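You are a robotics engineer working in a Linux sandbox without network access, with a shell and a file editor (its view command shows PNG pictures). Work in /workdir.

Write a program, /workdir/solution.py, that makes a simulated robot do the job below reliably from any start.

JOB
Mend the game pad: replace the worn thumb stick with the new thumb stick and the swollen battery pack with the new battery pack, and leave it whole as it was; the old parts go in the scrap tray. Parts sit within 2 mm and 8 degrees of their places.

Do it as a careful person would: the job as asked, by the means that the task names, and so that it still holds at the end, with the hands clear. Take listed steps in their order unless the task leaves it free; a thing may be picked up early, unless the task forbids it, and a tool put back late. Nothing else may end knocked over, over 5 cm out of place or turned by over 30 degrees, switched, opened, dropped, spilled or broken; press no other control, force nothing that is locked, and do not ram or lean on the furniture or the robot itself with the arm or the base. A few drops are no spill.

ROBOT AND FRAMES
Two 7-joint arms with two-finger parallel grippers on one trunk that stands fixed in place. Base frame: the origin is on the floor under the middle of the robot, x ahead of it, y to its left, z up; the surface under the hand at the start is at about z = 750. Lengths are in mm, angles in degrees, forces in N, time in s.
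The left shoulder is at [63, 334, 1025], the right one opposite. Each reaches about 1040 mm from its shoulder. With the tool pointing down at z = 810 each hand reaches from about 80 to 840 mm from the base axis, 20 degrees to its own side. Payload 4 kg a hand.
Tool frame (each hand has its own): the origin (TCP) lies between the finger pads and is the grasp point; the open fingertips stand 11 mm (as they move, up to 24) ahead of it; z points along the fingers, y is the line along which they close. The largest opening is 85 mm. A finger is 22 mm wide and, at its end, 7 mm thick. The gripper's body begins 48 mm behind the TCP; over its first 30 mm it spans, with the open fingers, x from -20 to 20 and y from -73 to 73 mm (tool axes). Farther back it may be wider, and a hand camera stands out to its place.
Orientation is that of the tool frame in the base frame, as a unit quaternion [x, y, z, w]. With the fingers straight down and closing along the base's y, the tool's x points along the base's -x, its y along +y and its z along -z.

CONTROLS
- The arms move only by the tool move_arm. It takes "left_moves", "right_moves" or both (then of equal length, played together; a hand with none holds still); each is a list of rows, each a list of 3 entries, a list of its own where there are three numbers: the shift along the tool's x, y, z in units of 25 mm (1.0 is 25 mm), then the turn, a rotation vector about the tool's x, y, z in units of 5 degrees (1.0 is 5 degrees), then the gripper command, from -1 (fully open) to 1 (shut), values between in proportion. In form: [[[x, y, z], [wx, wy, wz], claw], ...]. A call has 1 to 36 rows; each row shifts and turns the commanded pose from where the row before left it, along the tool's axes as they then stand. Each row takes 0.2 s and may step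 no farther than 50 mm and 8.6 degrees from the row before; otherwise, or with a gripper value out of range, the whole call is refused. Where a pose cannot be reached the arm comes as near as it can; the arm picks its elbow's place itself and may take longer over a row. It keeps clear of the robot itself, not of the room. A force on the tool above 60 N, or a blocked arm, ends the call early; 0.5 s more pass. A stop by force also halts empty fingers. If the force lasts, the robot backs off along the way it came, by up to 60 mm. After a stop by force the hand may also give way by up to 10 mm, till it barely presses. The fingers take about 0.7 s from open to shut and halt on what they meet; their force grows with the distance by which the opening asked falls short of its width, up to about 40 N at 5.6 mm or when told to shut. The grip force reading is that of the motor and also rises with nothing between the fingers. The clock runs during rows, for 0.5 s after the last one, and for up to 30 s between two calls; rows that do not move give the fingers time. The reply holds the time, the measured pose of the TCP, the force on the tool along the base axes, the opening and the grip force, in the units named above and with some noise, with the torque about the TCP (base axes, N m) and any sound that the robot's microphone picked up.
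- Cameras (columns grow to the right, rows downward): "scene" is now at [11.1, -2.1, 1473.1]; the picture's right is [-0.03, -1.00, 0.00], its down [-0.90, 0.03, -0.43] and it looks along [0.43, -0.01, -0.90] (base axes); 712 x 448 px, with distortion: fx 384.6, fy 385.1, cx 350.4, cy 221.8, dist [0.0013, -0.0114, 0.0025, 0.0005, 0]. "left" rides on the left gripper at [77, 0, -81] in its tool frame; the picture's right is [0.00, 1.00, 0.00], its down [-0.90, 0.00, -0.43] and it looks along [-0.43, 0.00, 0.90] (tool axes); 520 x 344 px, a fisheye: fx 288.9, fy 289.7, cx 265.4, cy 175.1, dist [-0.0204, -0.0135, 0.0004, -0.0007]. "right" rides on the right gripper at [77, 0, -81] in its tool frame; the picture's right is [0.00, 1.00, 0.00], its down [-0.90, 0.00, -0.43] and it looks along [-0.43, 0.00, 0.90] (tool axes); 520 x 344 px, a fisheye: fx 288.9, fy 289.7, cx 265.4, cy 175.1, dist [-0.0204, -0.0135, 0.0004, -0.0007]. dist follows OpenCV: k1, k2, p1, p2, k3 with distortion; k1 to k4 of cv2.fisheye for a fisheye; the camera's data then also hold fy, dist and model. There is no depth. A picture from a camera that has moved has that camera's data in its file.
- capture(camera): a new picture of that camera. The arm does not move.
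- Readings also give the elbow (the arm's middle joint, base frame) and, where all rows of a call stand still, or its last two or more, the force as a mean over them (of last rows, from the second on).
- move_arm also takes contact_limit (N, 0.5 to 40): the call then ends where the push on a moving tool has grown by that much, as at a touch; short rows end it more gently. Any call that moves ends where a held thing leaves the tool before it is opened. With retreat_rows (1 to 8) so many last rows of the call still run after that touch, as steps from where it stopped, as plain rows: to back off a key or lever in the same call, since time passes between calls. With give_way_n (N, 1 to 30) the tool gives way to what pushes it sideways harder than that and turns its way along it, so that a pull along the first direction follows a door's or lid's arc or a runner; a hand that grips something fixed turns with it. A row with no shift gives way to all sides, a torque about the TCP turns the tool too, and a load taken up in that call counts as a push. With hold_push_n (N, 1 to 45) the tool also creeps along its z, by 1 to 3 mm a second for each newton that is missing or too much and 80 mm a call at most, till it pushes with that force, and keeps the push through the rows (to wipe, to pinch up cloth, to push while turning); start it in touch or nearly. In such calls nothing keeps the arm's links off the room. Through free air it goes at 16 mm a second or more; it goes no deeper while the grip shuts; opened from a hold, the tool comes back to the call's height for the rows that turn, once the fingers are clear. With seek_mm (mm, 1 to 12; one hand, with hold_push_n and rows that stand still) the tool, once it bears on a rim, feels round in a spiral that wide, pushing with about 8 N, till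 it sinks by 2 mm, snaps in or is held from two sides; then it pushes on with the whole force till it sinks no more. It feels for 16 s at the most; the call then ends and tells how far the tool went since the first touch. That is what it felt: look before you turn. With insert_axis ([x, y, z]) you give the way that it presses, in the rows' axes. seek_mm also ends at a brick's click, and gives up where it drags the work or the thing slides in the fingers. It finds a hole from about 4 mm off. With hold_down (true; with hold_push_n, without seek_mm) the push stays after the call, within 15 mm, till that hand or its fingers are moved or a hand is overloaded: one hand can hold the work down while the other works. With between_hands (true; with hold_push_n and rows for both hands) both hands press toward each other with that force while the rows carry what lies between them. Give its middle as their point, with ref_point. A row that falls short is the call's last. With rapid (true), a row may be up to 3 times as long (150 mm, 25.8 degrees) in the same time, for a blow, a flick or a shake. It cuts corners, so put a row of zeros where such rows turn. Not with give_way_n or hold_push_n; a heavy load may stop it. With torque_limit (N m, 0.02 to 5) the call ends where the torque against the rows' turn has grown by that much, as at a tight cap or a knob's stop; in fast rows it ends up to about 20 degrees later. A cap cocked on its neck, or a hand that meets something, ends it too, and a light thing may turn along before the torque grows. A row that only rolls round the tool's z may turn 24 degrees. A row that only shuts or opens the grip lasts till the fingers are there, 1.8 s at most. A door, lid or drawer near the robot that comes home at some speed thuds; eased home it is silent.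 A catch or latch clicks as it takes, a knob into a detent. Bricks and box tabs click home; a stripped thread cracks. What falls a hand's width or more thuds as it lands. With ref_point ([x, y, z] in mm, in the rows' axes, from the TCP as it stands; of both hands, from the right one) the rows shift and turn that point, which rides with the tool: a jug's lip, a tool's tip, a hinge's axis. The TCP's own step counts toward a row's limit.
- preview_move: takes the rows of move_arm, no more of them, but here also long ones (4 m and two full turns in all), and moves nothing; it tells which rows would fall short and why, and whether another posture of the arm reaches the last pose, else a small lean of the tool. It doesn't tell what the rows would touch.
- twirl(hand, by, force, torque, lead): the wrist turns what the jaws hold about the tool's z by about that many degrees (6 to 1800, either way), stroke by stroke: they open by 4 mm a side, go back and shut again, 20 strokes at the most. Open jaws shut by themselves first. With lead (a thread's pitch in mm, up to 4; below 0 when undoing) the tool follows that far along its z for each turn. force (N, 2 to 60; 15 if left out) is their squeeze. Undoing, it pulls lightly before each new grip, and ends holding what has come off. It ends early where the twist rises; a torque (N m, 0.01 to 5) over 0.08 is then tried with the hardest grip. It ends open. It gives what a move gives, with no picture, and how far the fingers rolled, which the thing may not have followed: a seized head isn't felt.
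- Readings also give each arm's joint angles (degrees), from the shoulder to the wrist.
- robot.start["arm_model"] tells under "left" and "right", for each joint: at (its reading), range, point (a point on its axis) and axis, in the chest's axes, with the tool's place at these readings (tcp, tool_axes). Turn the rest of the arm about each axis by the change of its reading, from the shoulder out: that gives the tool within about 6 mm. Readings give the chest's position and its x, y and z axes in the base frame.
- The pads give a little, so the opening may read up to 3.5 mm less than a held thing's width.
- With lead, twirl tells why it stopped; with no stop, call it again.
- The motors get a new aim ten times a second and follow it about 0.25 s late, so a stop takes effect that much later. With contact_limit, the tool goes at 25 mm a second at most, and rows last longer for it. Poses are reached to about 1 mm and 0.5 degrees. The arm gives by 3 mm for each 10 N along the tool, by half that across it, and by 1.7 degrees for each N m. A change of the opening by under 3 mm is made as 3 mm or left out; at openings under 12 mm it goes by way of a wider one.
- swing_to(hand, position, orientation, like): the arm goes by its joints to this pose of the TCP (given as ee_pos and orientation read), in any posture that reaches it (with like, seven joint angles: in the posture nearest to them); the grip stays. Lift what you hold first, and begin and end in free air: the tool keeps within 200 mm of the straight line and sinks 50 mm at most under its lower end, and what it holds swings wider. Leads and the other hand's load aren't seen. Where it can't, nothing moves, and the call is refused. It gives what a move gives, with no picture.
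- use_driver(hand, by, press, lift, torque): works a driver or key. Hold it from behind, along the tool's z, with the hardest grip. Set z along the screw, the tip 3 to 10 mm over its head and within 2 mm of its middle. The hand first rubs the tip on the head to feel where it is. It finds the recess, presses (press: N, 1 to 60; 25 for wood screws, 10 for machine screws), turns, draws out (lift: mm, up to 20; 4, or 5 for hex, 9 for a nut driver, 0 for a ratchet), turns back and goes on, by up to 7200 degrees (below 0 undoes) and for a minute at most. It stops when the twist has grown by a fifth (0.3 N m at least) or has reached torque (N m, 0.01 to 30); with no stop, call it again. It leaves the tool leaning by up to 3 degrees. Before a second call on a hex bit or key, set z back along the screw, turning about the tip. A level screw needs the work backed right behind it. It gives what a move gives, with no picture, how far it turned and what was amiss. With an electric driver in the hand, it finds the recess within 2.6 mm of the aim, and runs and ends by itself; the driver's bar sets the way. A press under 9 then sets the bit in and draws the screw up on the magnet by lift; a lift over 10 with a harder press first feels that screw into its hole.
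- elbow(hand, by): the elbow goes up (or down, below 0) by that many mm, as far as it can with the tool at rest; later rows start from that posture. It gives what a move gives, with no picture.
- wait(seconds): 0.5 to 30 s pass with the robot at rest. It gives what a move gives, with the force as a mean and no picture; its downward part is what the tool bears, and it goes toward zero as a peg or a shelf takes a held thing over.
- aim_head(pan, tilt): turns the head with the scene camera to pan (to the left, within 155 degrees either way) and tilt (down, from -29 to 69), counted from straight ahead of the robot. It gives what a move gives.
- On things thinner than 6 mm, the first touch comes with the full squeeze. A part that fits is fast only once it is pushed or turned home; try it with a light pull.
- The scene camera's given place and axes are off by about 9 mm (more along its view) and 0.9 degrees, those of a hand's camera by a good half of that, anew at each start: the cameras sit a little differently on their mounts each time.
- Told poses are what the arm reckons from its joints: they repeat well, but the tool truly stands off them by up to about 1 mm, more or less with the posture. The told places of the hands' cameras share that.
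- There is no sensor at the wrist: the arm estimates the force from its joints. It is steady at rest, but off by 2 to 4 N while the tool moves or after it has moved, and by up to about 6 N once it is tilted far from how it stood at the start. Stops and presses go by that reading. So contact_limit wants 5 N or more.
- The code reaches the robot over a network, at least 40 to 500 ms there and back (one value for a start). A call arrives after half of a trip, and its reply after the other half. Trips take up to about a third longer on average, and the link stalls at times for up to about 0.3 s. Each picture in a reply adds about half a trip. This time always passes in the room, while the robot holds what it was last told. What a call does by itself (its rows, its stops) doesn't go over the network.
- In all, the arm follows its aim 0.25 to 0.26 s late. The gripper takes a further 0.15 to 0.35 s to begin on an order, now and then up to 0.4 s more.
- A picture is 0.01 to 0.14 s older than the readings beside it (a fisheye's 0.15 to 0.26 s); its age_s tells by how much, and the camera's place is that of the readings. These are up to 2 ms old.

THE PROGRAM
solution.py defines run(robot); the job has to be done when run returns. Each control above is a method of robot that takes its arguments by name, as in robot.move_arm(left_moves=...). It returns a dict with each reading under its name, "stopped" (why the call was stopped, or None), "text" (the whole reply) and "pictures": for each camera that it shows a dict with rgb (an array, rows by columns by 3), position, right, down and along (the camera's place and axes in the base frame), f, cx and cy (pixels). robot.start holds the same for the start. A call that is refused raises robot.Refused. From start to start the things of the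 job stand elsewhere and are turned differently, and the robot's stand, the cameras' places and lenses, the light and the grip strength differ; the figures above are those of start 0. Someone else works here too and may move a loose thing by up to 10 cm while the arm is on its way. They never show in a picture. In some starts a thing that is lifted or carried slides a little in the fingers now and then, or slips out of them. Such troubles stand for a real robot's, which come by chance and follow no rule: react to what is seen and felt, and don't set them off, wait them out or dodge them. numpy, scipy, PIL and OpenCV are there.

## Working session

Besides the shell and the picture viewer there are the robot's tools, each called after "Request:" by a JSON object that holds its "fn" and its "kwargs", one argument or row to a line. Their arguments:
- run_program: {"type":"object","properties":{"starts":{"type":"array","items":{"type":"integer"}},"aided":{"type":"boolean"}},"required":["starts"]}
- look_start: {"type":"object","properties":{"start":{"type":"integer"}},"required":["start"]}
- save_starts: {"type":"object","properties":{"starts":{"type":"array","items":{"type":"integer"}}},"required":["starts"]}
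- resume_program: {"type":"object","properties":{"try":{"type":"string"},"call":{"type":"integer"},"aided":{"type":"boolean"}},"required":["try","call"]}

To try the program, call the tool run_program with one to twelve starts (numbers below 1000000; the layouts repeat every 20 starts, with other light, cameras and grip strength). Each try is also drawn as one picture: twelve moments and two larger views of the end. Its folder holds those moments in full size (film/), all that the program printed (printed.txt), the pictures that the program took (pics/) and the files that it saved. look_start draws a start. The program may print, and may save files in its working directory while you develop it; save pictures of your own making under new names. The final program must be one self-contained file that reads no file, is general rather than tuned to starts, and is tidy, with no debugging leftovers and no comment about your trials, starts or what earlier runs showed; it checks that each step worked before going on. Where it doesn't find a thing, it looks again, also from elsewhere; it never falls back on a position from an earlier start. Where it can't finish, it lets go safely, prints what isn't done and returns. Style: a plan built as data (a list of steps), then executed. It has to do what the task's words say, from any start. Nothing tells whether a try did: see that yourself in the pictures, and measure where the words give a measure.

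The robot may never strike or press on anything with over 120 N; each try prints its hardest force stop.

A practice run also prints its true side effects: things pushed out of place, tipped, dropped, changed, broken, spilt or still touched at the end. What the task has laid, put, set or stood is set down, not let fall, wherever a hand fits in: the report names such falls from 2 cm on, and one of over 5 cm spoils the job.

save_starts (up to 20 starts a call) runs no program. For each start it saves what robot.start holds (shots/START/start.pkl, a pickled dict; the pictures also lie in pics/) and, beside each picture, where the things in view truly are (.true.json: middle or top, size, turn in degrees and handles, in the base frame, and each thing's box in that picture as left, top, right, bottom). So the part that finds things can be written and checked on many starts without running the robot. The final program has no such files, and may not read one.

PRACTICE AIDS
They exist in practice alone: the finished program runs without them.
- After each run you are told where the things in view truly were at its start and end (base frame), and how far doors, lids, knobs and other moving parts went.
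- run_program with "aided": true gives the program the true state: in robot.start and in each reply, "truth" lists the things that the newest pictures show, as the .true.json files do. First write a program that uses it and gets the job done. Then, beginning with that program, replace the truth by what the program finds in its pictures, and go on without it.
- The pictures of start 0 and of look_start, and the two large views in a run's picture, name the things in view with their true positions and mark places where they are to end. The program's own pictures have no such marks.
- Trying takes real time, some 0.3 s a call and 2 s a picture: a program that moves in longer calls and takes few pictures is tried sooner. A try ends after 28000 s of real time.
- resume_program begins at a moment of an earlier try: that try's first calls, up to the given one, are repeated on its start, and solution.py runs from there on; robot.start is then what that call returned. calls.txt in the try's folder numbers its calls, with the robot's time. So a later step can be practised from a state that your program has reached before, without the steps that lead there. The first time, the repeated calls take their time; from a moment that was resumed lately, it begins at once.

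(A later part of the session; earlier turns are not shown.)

```bash
cd /workdir; ls; ls dev runs; wc dev/p*.py
```

```text
__pycache__
dev
pics
runs
shots
solution.py
start0
dev:
build.sh
common.py
crop.py
harness.py
kin.py
lib0.py
m.png
mont.py
mount0.pkl
p0_head.py
p1_geometry.py
p2_vision.py
p3_things.py
p4_hands.py
p5_job.py
t0.py
t1.py
t2.py
tab.py

runs:
002_start1
003_start0
004_start0
005_start0
006_start0
007_start0
008_start0
009_start0
010_start0
011_start0
   13    90   509 dev/p0_head.py
   63   259  1968 dev/p1_geometry.py
  277  1688 13117 dev/p2_vision.py
  112   759  5553 dev/p3_things.py
  179   945  8321 dev/p4_hands.py
  430  2071 19418 dev/p5_job.py
 1074  5812 48886 total
```

```bash
cd /workdir; cat dev/p0_head.py dev/p1_geometry.py dev/p2_vision.py
```

```text
"""Mend the game pad: a new thumb stick and a new battery pack, the old ones to the scrap tray.

The right hand holds the body down by its ledge while the left pulls the face shell, the
battery clamp and the worn stick out of their push fits. The parts then go in from the
inside out. Things are found by fitting their outlines to the hand cameras' pictures.
"""
from dataclasses import dataclass

import cv2
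import numpy as np
from numpy.linalg import inv, norm
from scipy.spatial.transform import Rotation

# ---------------------------------------------------------------- geometry


def wrap(angle, period=360.0):
    return (angle + period / 2) % period - period / 2


def frame(position=(0, 0, 0), turn=(0, 0, 0)):
    """A 4x4 pose from a position and a rotation vector in degrees."""
    pose = np.eye(4)
    pose[:3, :3] = cv2.Rodrigues(np.radians(np.asarray(turn, float)))[0]
    pose[:3, 3] = position
    return pose


def level(x=0.0, y=0.0, z=0.0, yaw=0.0):
    return frame((x, y, z), (0, 0, yaw))


def apply(pose, points):
    return np.asarray(points, float) @ pose[:3, :3].T + pose[:3, 3]


def turn_of(pose):
    return Rotation.from_matrix(pose[:3, :3]).as_rotvec(degrees=True)


def yaw_of(pose):
    return float(np.degrees(np.arctan2(-pose[0, 1], pose[1, 1])))


def tilt_of(pose):
    return float(np.degrees(np.arccos(np.clip(pose[2, 2], -1, 1))))


def raised(pose, height):
    return level(z=height) @ pose


def distance(a, b):
    """The level distance between two poses."""
    return float(norm(a[:2, 3] - b[:2, 3]))


def block(length, width, bottom, top, corner=0.0, bevel=0.0, x=0.0, y=0.0):
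    """The points of a convex block with round corners and a round top edge."""
    layers = [(0.0, bottom)] + [
        (bevel * (1 - np.cos(a)), top - bevel * (1 - np.sin(a)))
        for a in np.linspace(0, np.pi / 2, 4 if bevel else 1)]
    points = []
    for inset, z in layers:
        inner = max(corner, inset)
        for quarter, (sx, sy) in enumerate([(1, 1), (-1, 1), (-1, -1), (1, -1)]):
            for a in (quarter + np.linspace(0, 1, 7 if corner else 1)) * np.pi / 2:
                points.append([x + sx * (length / 2 - inner) + (inner - inset) * np.cos(a),
                               y + sy * (width / 2 - inner) + (inner - inset) * np.sin(a), z])
    return np.unique(np.round(points, 4), axis=0)


def disc(diameter, bottom, top, **shape):
    return block(diameter, diameter, bottom, top, corner=diameter / 2, **shape)


# ---------------------------------------------------------------- seeing

HUES = {"teal": (171, 17), "green": (142, 20), "blue": (216, 22), "red": (0, 20), "gold": (48, 26)}


def tip_reach(opening):
    """How far the fingertips stand ahead of the TCP at this opening."""
    return float(np.sqrt(57.15 ** 2 - (opening / 2 - 5) ** 2) - 32.9)


def finger_solids(opening):
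    tip, gap = tip_reach(opening), opening / 2
    cuts = [(11.5, gap, gap + 8, tip), (11.5, gap, gap + 16, tip - 37),
            (15, gap, gap + 30, tip - 37), (21, 5, 78, -60)]
    return [np.array([[sx * x, side * y, z] for x, near, far, z in pair
                      for sx in (-1, 1) for y in (near, far)])
            for side in (-1, 1) for pair in (cuts[:2], cuts[2:])]


def sample(image, pixels):
    pixels = np.clip(pixels, -9, 9999).astype(np.float32)
    return cv2.remap(image, pixels[..., 0], pixels[..., 1], cv2.INTER_LINEAR,
                     borderMode=cv2.BORDER_REPLICATE)


def hull_of(points):
    """The outline of a convex solid given in camera axes: its corners' numbers and rays."""
    rays = points[:, :2] / np.maximum(points[:, 2:], 1.0)
    order = cv2.convexHull(rays.astype(np.float32) * 1000, returnPoints=False).ravel()
    return order, rays[order]


def within(hull, points, margin=0.008):
    rays = points[:, :2] / np.maximum(points[:, 2:], 1.0)
    sides = np.roll(hull, -1, axis=0) - hull
    outward = np.c_[sides[:, 1], -sides[:, 0]] / (norm(sides, axis=1, keepdims=True) + 1e-12)
    return (rays @ outward.T - (hull * outward).sum(1)).max(1) < margin


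class View:
    """A picture with its camera, white-balanced on the bench top."""

    def __init__(self, picture, mount=np.eye(4), tool=None, opening=0.0):
        self.picture, self.tool, self.opening = picture, tool, opening
        self.told = frame(picture["position"])
        self.told[:3, :3] = np.array([picture[k] for k in ("right", "down", "along")]).T
        self.pose = self.told @ mount
        rgb = np.asarray(picture["rgb"], np.float32)
        some = rgb[::4, ::4].reshape(-1, 3)
        pale = some[some.min(1) >= np.percentile(some.min(1), 60)]
        tinted = pale[pale.max(1) <= max(250, np.percentile(pale.max(1), 10))]
        self.rgb = rgb / (np.median(tinted, axis=0) + 1)
        self.maps = {}

    def colour(self, name):
        """How well each pixel fits the named colour, from 0 to about 1."""
        if name not in self.maps:
            smooth = cv2.GaussianBlur(self.rgb, (0, 0), 0.7)
            high, low = smooth.max(2), smooth.min(2)
            vivid = np.clip(((high - low) / (high + 0.1) - 0.08) / 0.32, 0, 1)
            if name in HUES:
                middle, spread = HUES[name]
                hue = cv2.cvtColor(smooth, cv2.COLOR_RGB2HSV)[..., 0]
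                fit = vivid * np.exp(-(wrap(hue - middle) / spread) ** 4)
            else:
                fit = {"dark": 1 - high, "dim": 1.2 - low, "light": low, "vivid": vivid}[name]
            self.maps[name] = fit.astype(np.float32)
        return self.maps[name]

    def pixels(self, points):
        """Where points given in camera axes lie in the picture."""
        lens, k = self.picture, self.picture["dist"]
        x, y, z = np.moveaxis(points, -1, 0)
        if lens["model"] == "fisheye":
            radius = np.hypot(x, y) + 1e-9
            angle = np.minimum(np.arctan2(radius, z), 1.4)
            gain = angle * np.polyval([k[3], k[2], k[1], k[0], 1], angle ** 2) / radius
        else:
            z = np.maximum(z, 1.0)
            gain = np.polyval([k[4], k[1], k[0], 1], np.minimum((x * x + y * y) / z ** 2, 2)) / z
        return np.stack([lens["f"] * gain * x + lens["cx"], lens["fy"] * gain * y + lens["cy"]], -1)

    def shows(self, points, border=4):
        """Which points (camera axes) lie in the picture and clear of the camera's own fingers."""
        pixels = self.pixels(points)
        size = np.array(self.rgb.shape[1::-1])
        seen = ((pixels > border) & (pixels < size - 1 - border)).all(1)
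        seen &= points[:, 2] > 0.52 * norm(points, axis=1)
        if self.tool is not None:
            for finger in finger_solids(self.opening):
                seen &= ~within(hull_of(apply(inv(self.pose) @ self.tool, finger))[1], points)
        return seen

    def look_up(self, image, points):
        """The image's values at a grid of base-frame points, and which of them are in view."""
        local = apply(inv(self.pose), points)
        seen = self.shows(local.reshape(-1, 3), 1).reshape(points.shape[:-1])
        return sample(image, self.pixels(local)), seen


@dataclass
class Solid:
    """A convex piece of a model. It hides the outlines of pieces of its own or a lower layer."""
    points: np.ndarray
    colour: str = ""
    layer: int = 0
    facing: tuple = None


def outline(view, solids, local, spacing=2.5):
    """Points and tangents along the visible outline of each solid; local: model to camera."""
    eye = inv(local)[:3, 3]
    solids = [s for s in solids if s.facing is None
              or np.dot(s.facing, eye - s.points[0]) > 0.3 * norm(eye - s.points[0])]
    hulls = [hull_of(apply(local, s.points)) for s in solids]
    for solid, (order, _) in zip(solids, hulls):
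        if not solid.colour:
            continue
        ring = solid.points[np.r_[order, order[0]]]
        run = np.r_[0, np.cumsum(norm(np.diff(view.pixels(apply(local, ring)), axis=0), axis=1))]
        at = np.arange(0.5, run[-1], max(spacing, run[-1] / 160))
        points = np.stack([np.interp(at, run, axis) for axis in ring.T], 1)
        tangents = np.diff(ring, axis=0)[np.searchsorted(run, at) - 1]
        seen = view.shows(apply(local, points))
        for other, (_, hull) in zip(solids, hulls):
            if other is not solid and other.layer >= solid.layer:
                seen &= ~within(hull, apply(local, points), 0.008 * (other.layer > solid.layer))
        if seen.any():
            yield solid, points[seen], tangents[seen] / norm(tangents[seen], axis=1, keepdims=True)


def find_edges(view, solids, local, reach):
    """Seek the picture's edge within reach (pixels) across each outline point.

    Returns the model points, the edges' pixels and normals, and whether each edge is clear.
    """
    found = [(np.zeros((0, 3)), np.zeros((0, 2)), np.zeros((0, 2)), np.zeros(0, bool))]
    wide, near = np.arange(-reach - 1, reach + 1.1, 0.5), np.arange(-2.5, 2.6, 0.5)
    for solid, points, tangents in outline(view, solids, local):
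        pixels = view.pixels(apply(local, points))
        along = view.pixels(apply(local, points + 0.1 * tangents)) - pixels
        normals = np.c_[along[:, 1], -along[:, 0]] / (norm(along, axis=1, keepdims=True) + 1e-9)
        each = np.arange(len(points))
        across = pixels[:, None] + wide[:, None] * normals[:, None]
        if solid.colour == "any":
            profile = sample(view.rgb, across)
            drop = np.tanh(3 * norm(profile[:, :-4] - profile[:, 4:], axis=2)) / 4
        else:
            profile = sample(view.colour(solid.colour), across)
            drop = profile[:, :-4] - profile[:, 4:]
        best = np.argmax(drop * (1 - 0.5 * (wide[2:-2] / reach) ** 2), axis=1)
        pixels = pixels + wide[best + 2, None] * normals
        rgb = sample(view.rgb, pixels[:, None] + near[:, None] * normals[:, None])
        shade = (rgb * (rgb[:, 2] - rgb[:, -3])[:, None]).sum(2)
        slope = shade[:, :-2] - shade[:, 2:]
        slope = np.maximum(slope - 0.5 * slope.max(1, keepdims=True), 0) + 1e-9
        pixels = pixels + (slope @ near[1:-1] / slope.sum(1))[:, None] * normals
        found.append((points, pixels, normals, drop[each, best] > 0.045))
    return [np.concatenate(column) for column in zip(*found)]


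def misses(view, edges, local):
    points, pixels, normals, _ = edges
    return ((view.pixels(apply(local, points)) - pixels) * normals).sum(1)


def solve(errors, clear, guess, spread, scale, rounds=3):
    """Robust Gauss-Newton; each unknown is expected within its spread of zero."""
    guess, spread = np.array(guess, float), np.asarray(spread, float)
    free = np.flatnonzero(spread)
    for _ in range(rounds):
        error = errors(guess)
        slopes = np.stack([(errors(guess + 0.01 * np.eye(len(guess))[i]) - error) / 0.01
                           for i in free], 1)
        weight = clear / (1 + (error / scale) ** 2) ** 2
        prior = 1 / spread[free] ** 2
        guess[free] -= np.linalg.solve(slopes.T * weight @ slopes + np.diag(prior),
                                       slopes.T @ (weight * error) + prior * guess[free])
    return guess


@dataclass
class Match:
    """A model fitted to a view; score is the share of its outline that lies on an edge."""
    pose: np.ndarray
    score: float
    view: View
    edges: list


LYING = (10, 10, 0, 0, 0, 15)
ANYHOW = (10, 10, 8, 2, 2, 15)


def fit(view, solids, guess, spread=LYING, reaches=(10, 6, 3, 2)):
    """Fit a model's pose; spread gives its freedom along and about its own axes."""
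    start, change = inv(view.pose) @ guess, np.zeros(6)

    def local(values):
        return start @ frame(values[:3], values[3:])

    for reach in reaches:
        edges = find_edges(view, solids, local(change), reach)
        change = solve(lambda v: misses(view, edges, local(v)), edges[3], change, spread, 0.6 * reach)
    edges = find_edges(view, solids, local(change), 3)
    hits = edges[3] & (np.abs(misses(view, edges, local(change))) < 1.2)
    return Match(view.pose @ local(change), hits.sum() / max(len(hits), 20), view, edges)


def grid(pose, length, width, step):
    """Base-frame points over a rectangle in the pose's xy plane."""
    x, y = np.meshgrid(np.arange(-length / 2, length / 2 + 0.1, step),
                       np.arange(-width / 2, width / 2 + 0.1, step))
    return apply(pose, np.stack([x, y, 0 * x], -1))


def mean_over(view, image, pose, length, width):
    """The image's mean over the visible part of a rectangle in the pose's xy plane."""
    values, seen = view.look_up(image, grid(pose, length, width, 1.0))
    return values[seen].sum(0) / max(seen.sum(), 1)


def ground_grid(view, height):
    """A level grid over what the camera sees at about its own resolution, and its step."""
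    above = view.pose[2, 3] - height
    middle = view.pose[:3, 3] + 0.8 * above * view.pose[:3, 2]
    side = min(2.6 * above, 1100)
    return grid(level(*middle[:2], height), side, side, side / 440), side / 440


def blobs(view, colour, height, area):
    """Level poses of the patches of a colour that have about this area; x is their long way."""
    points, step = ground_grid(view, height)
    values, seen = view.look_up(view.colour(colour), points)
    mask = (seen & (values > (0.4 if colour in HUES else 0.55))).astype(np.uint8)
    for contour in cv2.findContours(mask, cv2.RETR_LIST, cv2.CHAIN_APPROX_SIMPLE)[0]:
        middle, sides, angle = cv2.minAreaRect(contour)
        if 0.35 * area < (sides[0] + 1) * (sides[1] + 1) * step ** 2 < 3 * area:
            x, y = points[0, 0, :2] + step * np.array(middle)
            yield level(x, y, height, angle + 90 * (sides[1] > sides[0]))


def rectangles(view, height, length, width, count=6):
    """Level poses at which a rectangle of this size has an edge along each of its sides."""
    points, step = ground_grid(view, height)
    rgb, seen = view.look_up(view.rgb, points)
    size = len(rgb)
    best, best_yaw = np.zeros(seen.shape, np.float32), np.zeros(seen.shape)
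    for yaw in range(0, 180, 10):
        turn = cv2.getRotationMatrix2D((size / 2, size / 2), yaw, 1)
        image = cv2.GaussianBlur(cv2.warpAffine(rgb, turn, (size, size)), (0, 0), 0.8)
        sides = []
        for axis, across, along in ((1, length, width), (0, width, length)):
            edge = np.tanh(8 * norm(np.roll(image, 1, axis) - np.roll(image, -1, axis), axis=2))
            box = (1, int(along / step) | 1) if axis else (int(along / step) | 1, 1)
            sides += [np.roll(cv2.blur(edge, box), way * round(across / step / 2), axis)
                      for way in (-1, 1)]
        busy = np.tanh(8 * norm(cv2.morphologyEx(image, cv2.MORPH_GRADIENT, np.ones((3, 3))), axis=2))
        inside = cv2.blur(busy, (int(0.5 * length / step) | 1, int(0.5 * width / step) | 1))
        score = np.mean(sides, 0) + np.min(sides, 0) - inside
        score = seen * cv2.warpAffine(score, turn, (size, size), flags=cv2.WARP_INVERSE_MAP)
        best_yaw[score > best] = yaw
        best = np.maximum(best, score)
    for _ in range(count):
        row, column = np.unravel_index(best.argmax(), best.shape)
        yield level(*points[row, column], best_yaw[row, column])
        cv2.circle(best, (int(column), int(row)), int(10 / step), 0, -1)


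def bare_bench(view, points):
    """Which of a grid's points show plain, pale bench top."""
    rgb, seen = view.look_up(cv2.GaussianBlur(view.rgb, (0, 0), 1.0), points)
    high, low = rgb.max(2), rgb.min(2)
    relief = cv2.morphologyEx(rgb.mean(2), cv2.MORPH_GRADIENT, np.ones((3, 3)))
    return seen & (low > 0.55) & (high - low < 0.14 * high) & (relief < 0.07)
```

```bash
cd /workdir; cat dev/p3_things.py dev/p4_hands.py
```

```text
# ---------------------------------------------------------------- the things

BENCH_HEIGHT = 750.0    # nominal; measured when a hand's camera is calibrated
BOARD = 13.0            # height of the circuit board and of the ledges over the body's foot
LEDGE_X = 82.0          # where the holding fingertip bears on the body
TRAY_FLOOR = 4.0
TIP_HEIGHT = 4.5        # fingertips over a gripped part's foot, clear of the sockets' walls


@dataclass(eq=False)
class Thing:
    """A thing's frame has its origin in the middle of its foot; the fingers close along its y."""
    name: str
    size: tuple
    colour: str
    solids: list
    symmetry: float = 180.0     # the turn after which its outline is the same
    seat_x: float = 0.0         # its place along the body
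    push: float = 0.0           # the force that drives it home; 0 if it lies loose
    face: tuple = ()            # (colour, least, most): what the middle of its top looks like

    @property
    def seat(self):
        return level(self.seat_x, 0, BOARD)


def stick_solids(colour, cap, contacts):
    solids = [Solid(block(21.8, 21.8, 0, 10.4), colour), Solid(disc(6, 11, 21)),
              Solid(disc(cap, 20, 26.7, bevel=1), colour)]
    for side in (level(yaw=yaw) for yaw in range(0, 360, 90)):
        solids.append(Solid(apply(side, block(0, 10.3, 2.2, 9.2, x=11.1)), contacts, 1, side[:3, 0]))
    return solids


def socket_solids(x, length, width):
    return [Solid(wall, "dark", 1) for way in (-0.5, 0.5) for wall in (
        block(1.4, width + 1.4, BOARD, 15.3, x=x + way * length),
        block(length + 1.4, 1.4, BOARD, 15.3, x=x, y=way * width))]


BUTTONS = [(58, 0), (47, 11), (47, -11), (36, 0)]
BODY = Thing("game pad body", (176, 58, 17), "green", [
    Solid(np.r_[block(176, 58, 6, BOARD, 20, 2.2), block(176, 58, -6, 0, 20, 2.7) * [1, 1, -1]], "dark"),
    Solid(block(132, 54, BOARD, 15.7), "dark"),
    *[Solid(disc(7.4, 13.2, 13.2, x=x, y=y), "gold", 1) for x, y in BUTTONS[:3]],
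    *socket_solids(-41, 24.3, 24.3), *socket_solids(12, 46.3, 30.3)], symmetry=360)
SHELL = Thing("face shell", (136, 58, 17), "teal", [
    Solid(block(136, 58, 0, 15.5, 3.2, 1.9), "teal"),
    *[Solid(disc(8.8, 15.5, 17, bevel=0.8, x=x, y=y), "light", 1) for x, y in BUTTONS],
    *[Solid(block(10, 4, 15.4, 15.5, x=x, y=-13), "dark", 1) for x in (-8, 8)]],
    symmetry=360, push=30)
CLAMP = Thing("battery clamp", (14, 35.6, 11), "any", [Solid(block(14, 35.6, 10, 11), "any")],
              seat_x=12, push=26, face=(("light", 0.3, 2), ("vivid", 0, 0.25)))
WORN_STICK = Thing("worn thumb stick", (22, 22, 27), "dim", stick_solids("any", 16, ""),
                   symmetry=90, seat_x=-41, push=26, face=(("light", 0.5, 2),))
NEW_STICK = Thing("new thumb stick", (22, 22, 27), "dark", stick_solids("dark", 16, "light"),
                  symmetry=90, seat_x=-41, push=26, face=(("dark", 0.45, 2), ("vivid", 0, 0.4)))
SWOLLEN_PACK = Thing("swollen battery pack", (44, 28, 9), "any",
                     [Solid(block(44, 28, 1, 9.2, 3, 2.5), "any")], seat_x=12,
                     face=(("light", 0.4, 2),))
NEW_PACK = Thing("new battery pack", (44, 28, 9), "blue",
                 [Solid(block(43.7, 27.8, 0, 9.1, 1, 0.8), "blue")], seat_x=12)
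TRAY = Thing("scrap tray", (125, 100, 28), "red", [Solid(block(125, 100, 0, 28, 10), "red")])


def placed(thing, pose, layer, outlined=True):
    """A thing's solids as part of a larger model."""
    return [Solid(apply(pose, s.points), s.colour if outlined else "", s.layer + layer,
                  None if s.facing is None else pose[:3, :3] @ s.facing) for s in thing.solids]


def pad_solids(seated):
    """The model of the pad with these parts in it."""
    if SHELL in seated:
        cap = Solid(disc(17, 30, 40, x=NEW_STICK.seat_x), layer=4)
        return BODY.solids[:1] + placed(SHELL, SHELL.seat, 2) + [cap]
    return BODY.solids + [s for part in seated for s in placed(part, part.seat, 2, False)]


def read_label(view, pose):
    """The pack's pose, turned so that its label reads along x; the upper line is the longer."""
    ink = [sum(mean_over(view, view.colour("light"), pose @ level(x, y, 9), 7, 5) for x in (-13, 13))
           for y in (5.5, -5.5)]
    return pose if ink[0] >= ink[1] else pose @ level(yaw=180)


def looks_like(view, thing, pose):
    length, width, tall = thing.size
    return all(least <= mean_over(view, view.colour(colour), pose @ level(z=tall), length / 2, width / 2) <= most
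               for colour, least, most in thing.face)


def detect(view, thing, height, solids=None, colour=None):
    """All fair matches of a thing that stands at this height in the view, the best first."""
    length, width, tall = thing.size
    colour = colour or thing.colour
    if colour == "any":
        guesses = rectangles(view, height + tall, length, width)
    else:
        guesses = blobs(view, colour, height + tall / 2, min(length, 136) * width)
    turns = {90: (0, 30, 60), 180: (0,), 360: (0, 180)}[thing.symmetry]
    matches = []
    for guess in guesses:
        guess[2, 3] = height
        scale = np.clip(150 / norm(guess[:3, 3] - view.pose[:3, 3]), 0.25, 1)
        reaches = [max(2, round(scale * reach)) for reach in (14, 10, 6, 3, 2)]
        matches.append(max((fit(view, solids or thing.solids, guess @ level(yaw=turn), LYING, reaches)
                            for turn in turns), key=lambda match: match.score))
    fair = [m for m in matches if m.score > 0.5 and looks_like(view, thing, m.pose)]
    return sorted(fair, key=lambda match: -match.score)


# ---------------------------------------------------------------- the arms

DOWN = frame(turn=(0, 180, 0))
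UPPER_ARM, FOREARM, WRIST_TO_TCP = 420.8, 314.4, 309.5
WRIST_REACH = (256, 712)
TRAVEL_HEIGHT = 170     # of an empty hand's TCP over the bench
TOUCH = 7               # N


class Trouble(Exception):
    """A step did not work out."""


class Link:
    """The robot, its latest readings and the sounds heard since they were last cleared."""

    def __init__(self, robot):
        self.robot, self.readings, self.sounds = robot, robot.start, ""

    def call(self, control, **arguments):
        try:
            reply = getattr(self.robot, control)(**arguments)
        except self.robot.Refused as refusal:
            raise Trouble(f"{control} was refused: {refusal}") from refusal
        self.readings = {**self.readings, **reply}
        self.sounds += "".join(line for line in reply["text"].splitlines() if line.startswith("heard"))
        return reply


class Hand:
    """One arm with its gripper and camera. aim follows the pose that the robot was told."""

    def __init__(self, link, side):
        self.link, self.side = link, side
        self.sign = 1 if side == "left" else -1
        start = link.robot.start
        self.shoulder = np.add(start["chest position"], start["arm_model"][side]["point"][1])
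        self.aim, self.aim_checks, self.claw = self.pose, 3, -1.0
        self.mount, self.calibrated = np.eye(4), False
        self.load, self.held = None, None

    def read(self, name):
        return np.array(self.link.readings[f"{self.side}_{name}"], float)

    @property
    def pose(self):
        turn = Rotation.from_quat(self.read("orientation")).as_rotvec(degrees=True)
        return frame(self.read("ee_pos"), turn)

    @property
    def opening(self):
        return float(self.read("gripper_width"))

    def wrist(self, pose):
        return apply(pose, (0, 0, -WRIST_TO_TCP)) - self.shoulder

    def reaches(self, pose):
        return WRIST_REACH[0] < norm(self.wrist(pose)) < WRIST_REACH[1]

    def twist(self, pose, least=-152):
        """The last joint's angle if the elbow is upright; with the elbow out it may pass 180."""
        x, y, _ = self.wrist(pose)
        return (self.sign * (np.degrees(np.arctan2(y, x)) - yaw_of(pose)) + 180 - least) % 360 + least

    def joints(self, pose, swivel):
        """The joint angles for a pose with the elbow swung outward by so many degrees."""
        wrist = self.wrist(pose)
        span = norm(wrist)
        line = wrist / span
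        along = np.clip((UPPER_ARM ** 2 - FOREARM ** 2 + span ** 2) / (2 * span * UPPER_ARM), -1, 1)
        up = np.array([0, 0, 1.0]) - line[2] * line
        up = apply(frame(turn=-self.sign * swivel * line), up / norm(up))
        upper = along * line + np.sqrt(1 - along ** 2) * up
        angles, turned = [], Rotation.identity()
        for limb in (upper, wrist - UPPER_ARM * upper):
            x, y, z = turned.inv().apply(limb)
            angles += [np.arctan2(y, x), np.arctan2(np.hypot(x, y), z)]
            turned = turned * Rotation.from_euler("ZY", angles[-2:])
        angles += list((turned.inv() * Rotation.from_matrix(pose[:3, :3] * [-1, -1, 1])).as_euler("ZYZ"))
        if abs(angles[2]) > np.pi / 2 and swivel == 0:
            angles[:3] = angles[0] + np.pi, -angles[1], angles[2] + np.pi
        return wrap(np.degrees(angles)) * [-self.sign, 1, self.sign, 1, self.sign, 1, self.sign]

    def posture(self, pose):
        return self.joints(pose, 0 if self.twist(pose) < 140 else 10 + (self.twist(pose) - 140) / 3)

    def move(self, *path, step=25.0, settle=0, **options):
        """Go straight from pose to pose, step mm a row. Returns why it stopped, if it did."""
        rows, poses = [], [self.aim]
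        for goal in path:
            shift, turn = goal[:3, 3] - poses[-1][:3, 3], turn_of(inv(poses[-1]) @ goal)
            count = max(1, int(np.ceil(max(norm(shift) / step, norm(turn) / 8))))
            for _ in range(count):
                local = poses[-1][:3, :3].T @ shift / count
                rows.append([(local / 25).tolist(), (turn / count / 5).tolist(), self.claw])
                poses.append(poses[-1] @ frame(local, turn / count))
        rows += [[[0, 0, 0], [0, 0, 0], self.claw]] * settle
        for first in range(0, len(rows), 36):
            reply = self.link.call("move_arm", **{f"{self.side}_moves": rows[first:first + 36]}, **options)
            self.aim = poses[min(first + 36, len(poses) - 1)].copy()
            if reply["stopped"] or "hold_push_n" in options:
                self.aim[2, 3], self.aim_checks = self.pose[2, 3], 0
                if distance(self.aim, self.pose) > 1.5 or "seek_mm" in options:
                    self.aim = self.pose
                return reply["stopped"]
            if "out of reach" in reply["text"]:
                self.aim, self.aim_checks = self.pose, 0
                raise Trouble(f"the {self.side} arm fell short of its aim")
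        if settle:
            self.check_aim()
        return None

    def check_aim(self):
        """At rest in free air the measured pose scatters about the one told; average it in."""
        self.aim_checks = min(self.aim_checks + 1, 4)
        error = inv(self.aim) @ self.pose
        share = 1 if norm(error[:3, 3]) > 2.5 else 1 / self.aim_checks
        self.aim = self.aim @ frame(share * error[:3, 3], share * turn_of(error))

    def glide(self, *path, **options):
        """A move that is not meant to touch anything."""
        if self.move(*path, **{"settle": 3, **options}):
            raise Trouble(f"the {self.side} hand was stopped: {self.link.readings['stopped']}")

    def lower(self, goal, step=4.0):
        """Go down gently to the goal or to the first touch; returns how far short it ended."""
        self.move(goal, step=step, contact_limit=TOUCH)
        return self.pose[2, 3] - goal[2, 3]

    def rise(self, height, step=20.0):
        """Go straight up to this height of the TCP, also out of a push."""
        for _ in range(3):
            if self.pose[2, 3] > height - 2:
                return
            self.move(raised(self.aim, height - self.pose[2, 3]), step=step, settle=2)

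    def travel(self, goal):
        """Take the empty hand to a pose in free air, over whatever lies between."""
        turn = norm(turn_of(inv(self.aim) @ goal))
        if distance(self.aim, goal) > 70 or turn > 30 or abs(self.read("joint angles")[6]) + turn > 168:
            self.rise(BENCH_HEIGHT + TRAVEL_HEIGHT)
            above = raised(goal, max(0, BENCH_HEIGHT + TRAVEL_HEIGHT - goal[2, 3]))
            self.link.call("swing_to", hand=self.side, position=above[:3, 3].tolist(),
                           orientation=Rotation.from_matrix(above[:3, :3]).as_quat().tolist(),
                           like=self.posture(above).tolist())
            self.aim, self.aim_checks = self.pose, 0
        self.rise(min(goal[2, 3], BENCH_HEIGHT + TRAVEL_HEIGHT))
        self.glide(raised(goal, max(0, self.aim[2, 3] - goal[2, 3])), goal)

    def rest(self):
        place = level(self.shoulder[0] + 250, self.shoulder[1] + 170 * self.sign, BENCH_HEIGHT + 260,
                      -90 * self.sign) @ DOWN
        if distance(self.pose, place) > 20:
            self.travel(place)

    def set_jaws(self, opening):
        claw = float(np.clip(1 - 2 * opening / 85, -1, 1))
        if claw != self.claw:
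            self.claw = claw
            self.link.call("move_arm", **{f"{self.side}_moves": [[[0, 0, 0], [0, 0, 0], claw]] * 3})

    def press(self, force, rows=8, **options):
        """Push straight down with this force."""
        axis = (self.aim[:3, :3].T @ [0, 0, -1]).tolist()
        return self.move(settle=rows, hold_push_n=force, insert_axis=axis, **options)

    def holds(self, part):
        return abs(self.opening - part.size[1] + 1) < 3

    def look(self):
        picture = self.link.call("capture", camera=self.side)["pictures"][self.side]
        return View(picture, self.mount, self.pose, self.opening)

    def viewpoint(self, point, yaw, away, tilt=0):
        """The tool pose whose camera looks at a point from so far away."""
        return (level(*point[:3], yaw) @ DOWN @ frame(turn=(0, tilt, 0))
                @ frame(np.array([0.43, 0, -0.903]) * away - [77, 0, -81]))
```

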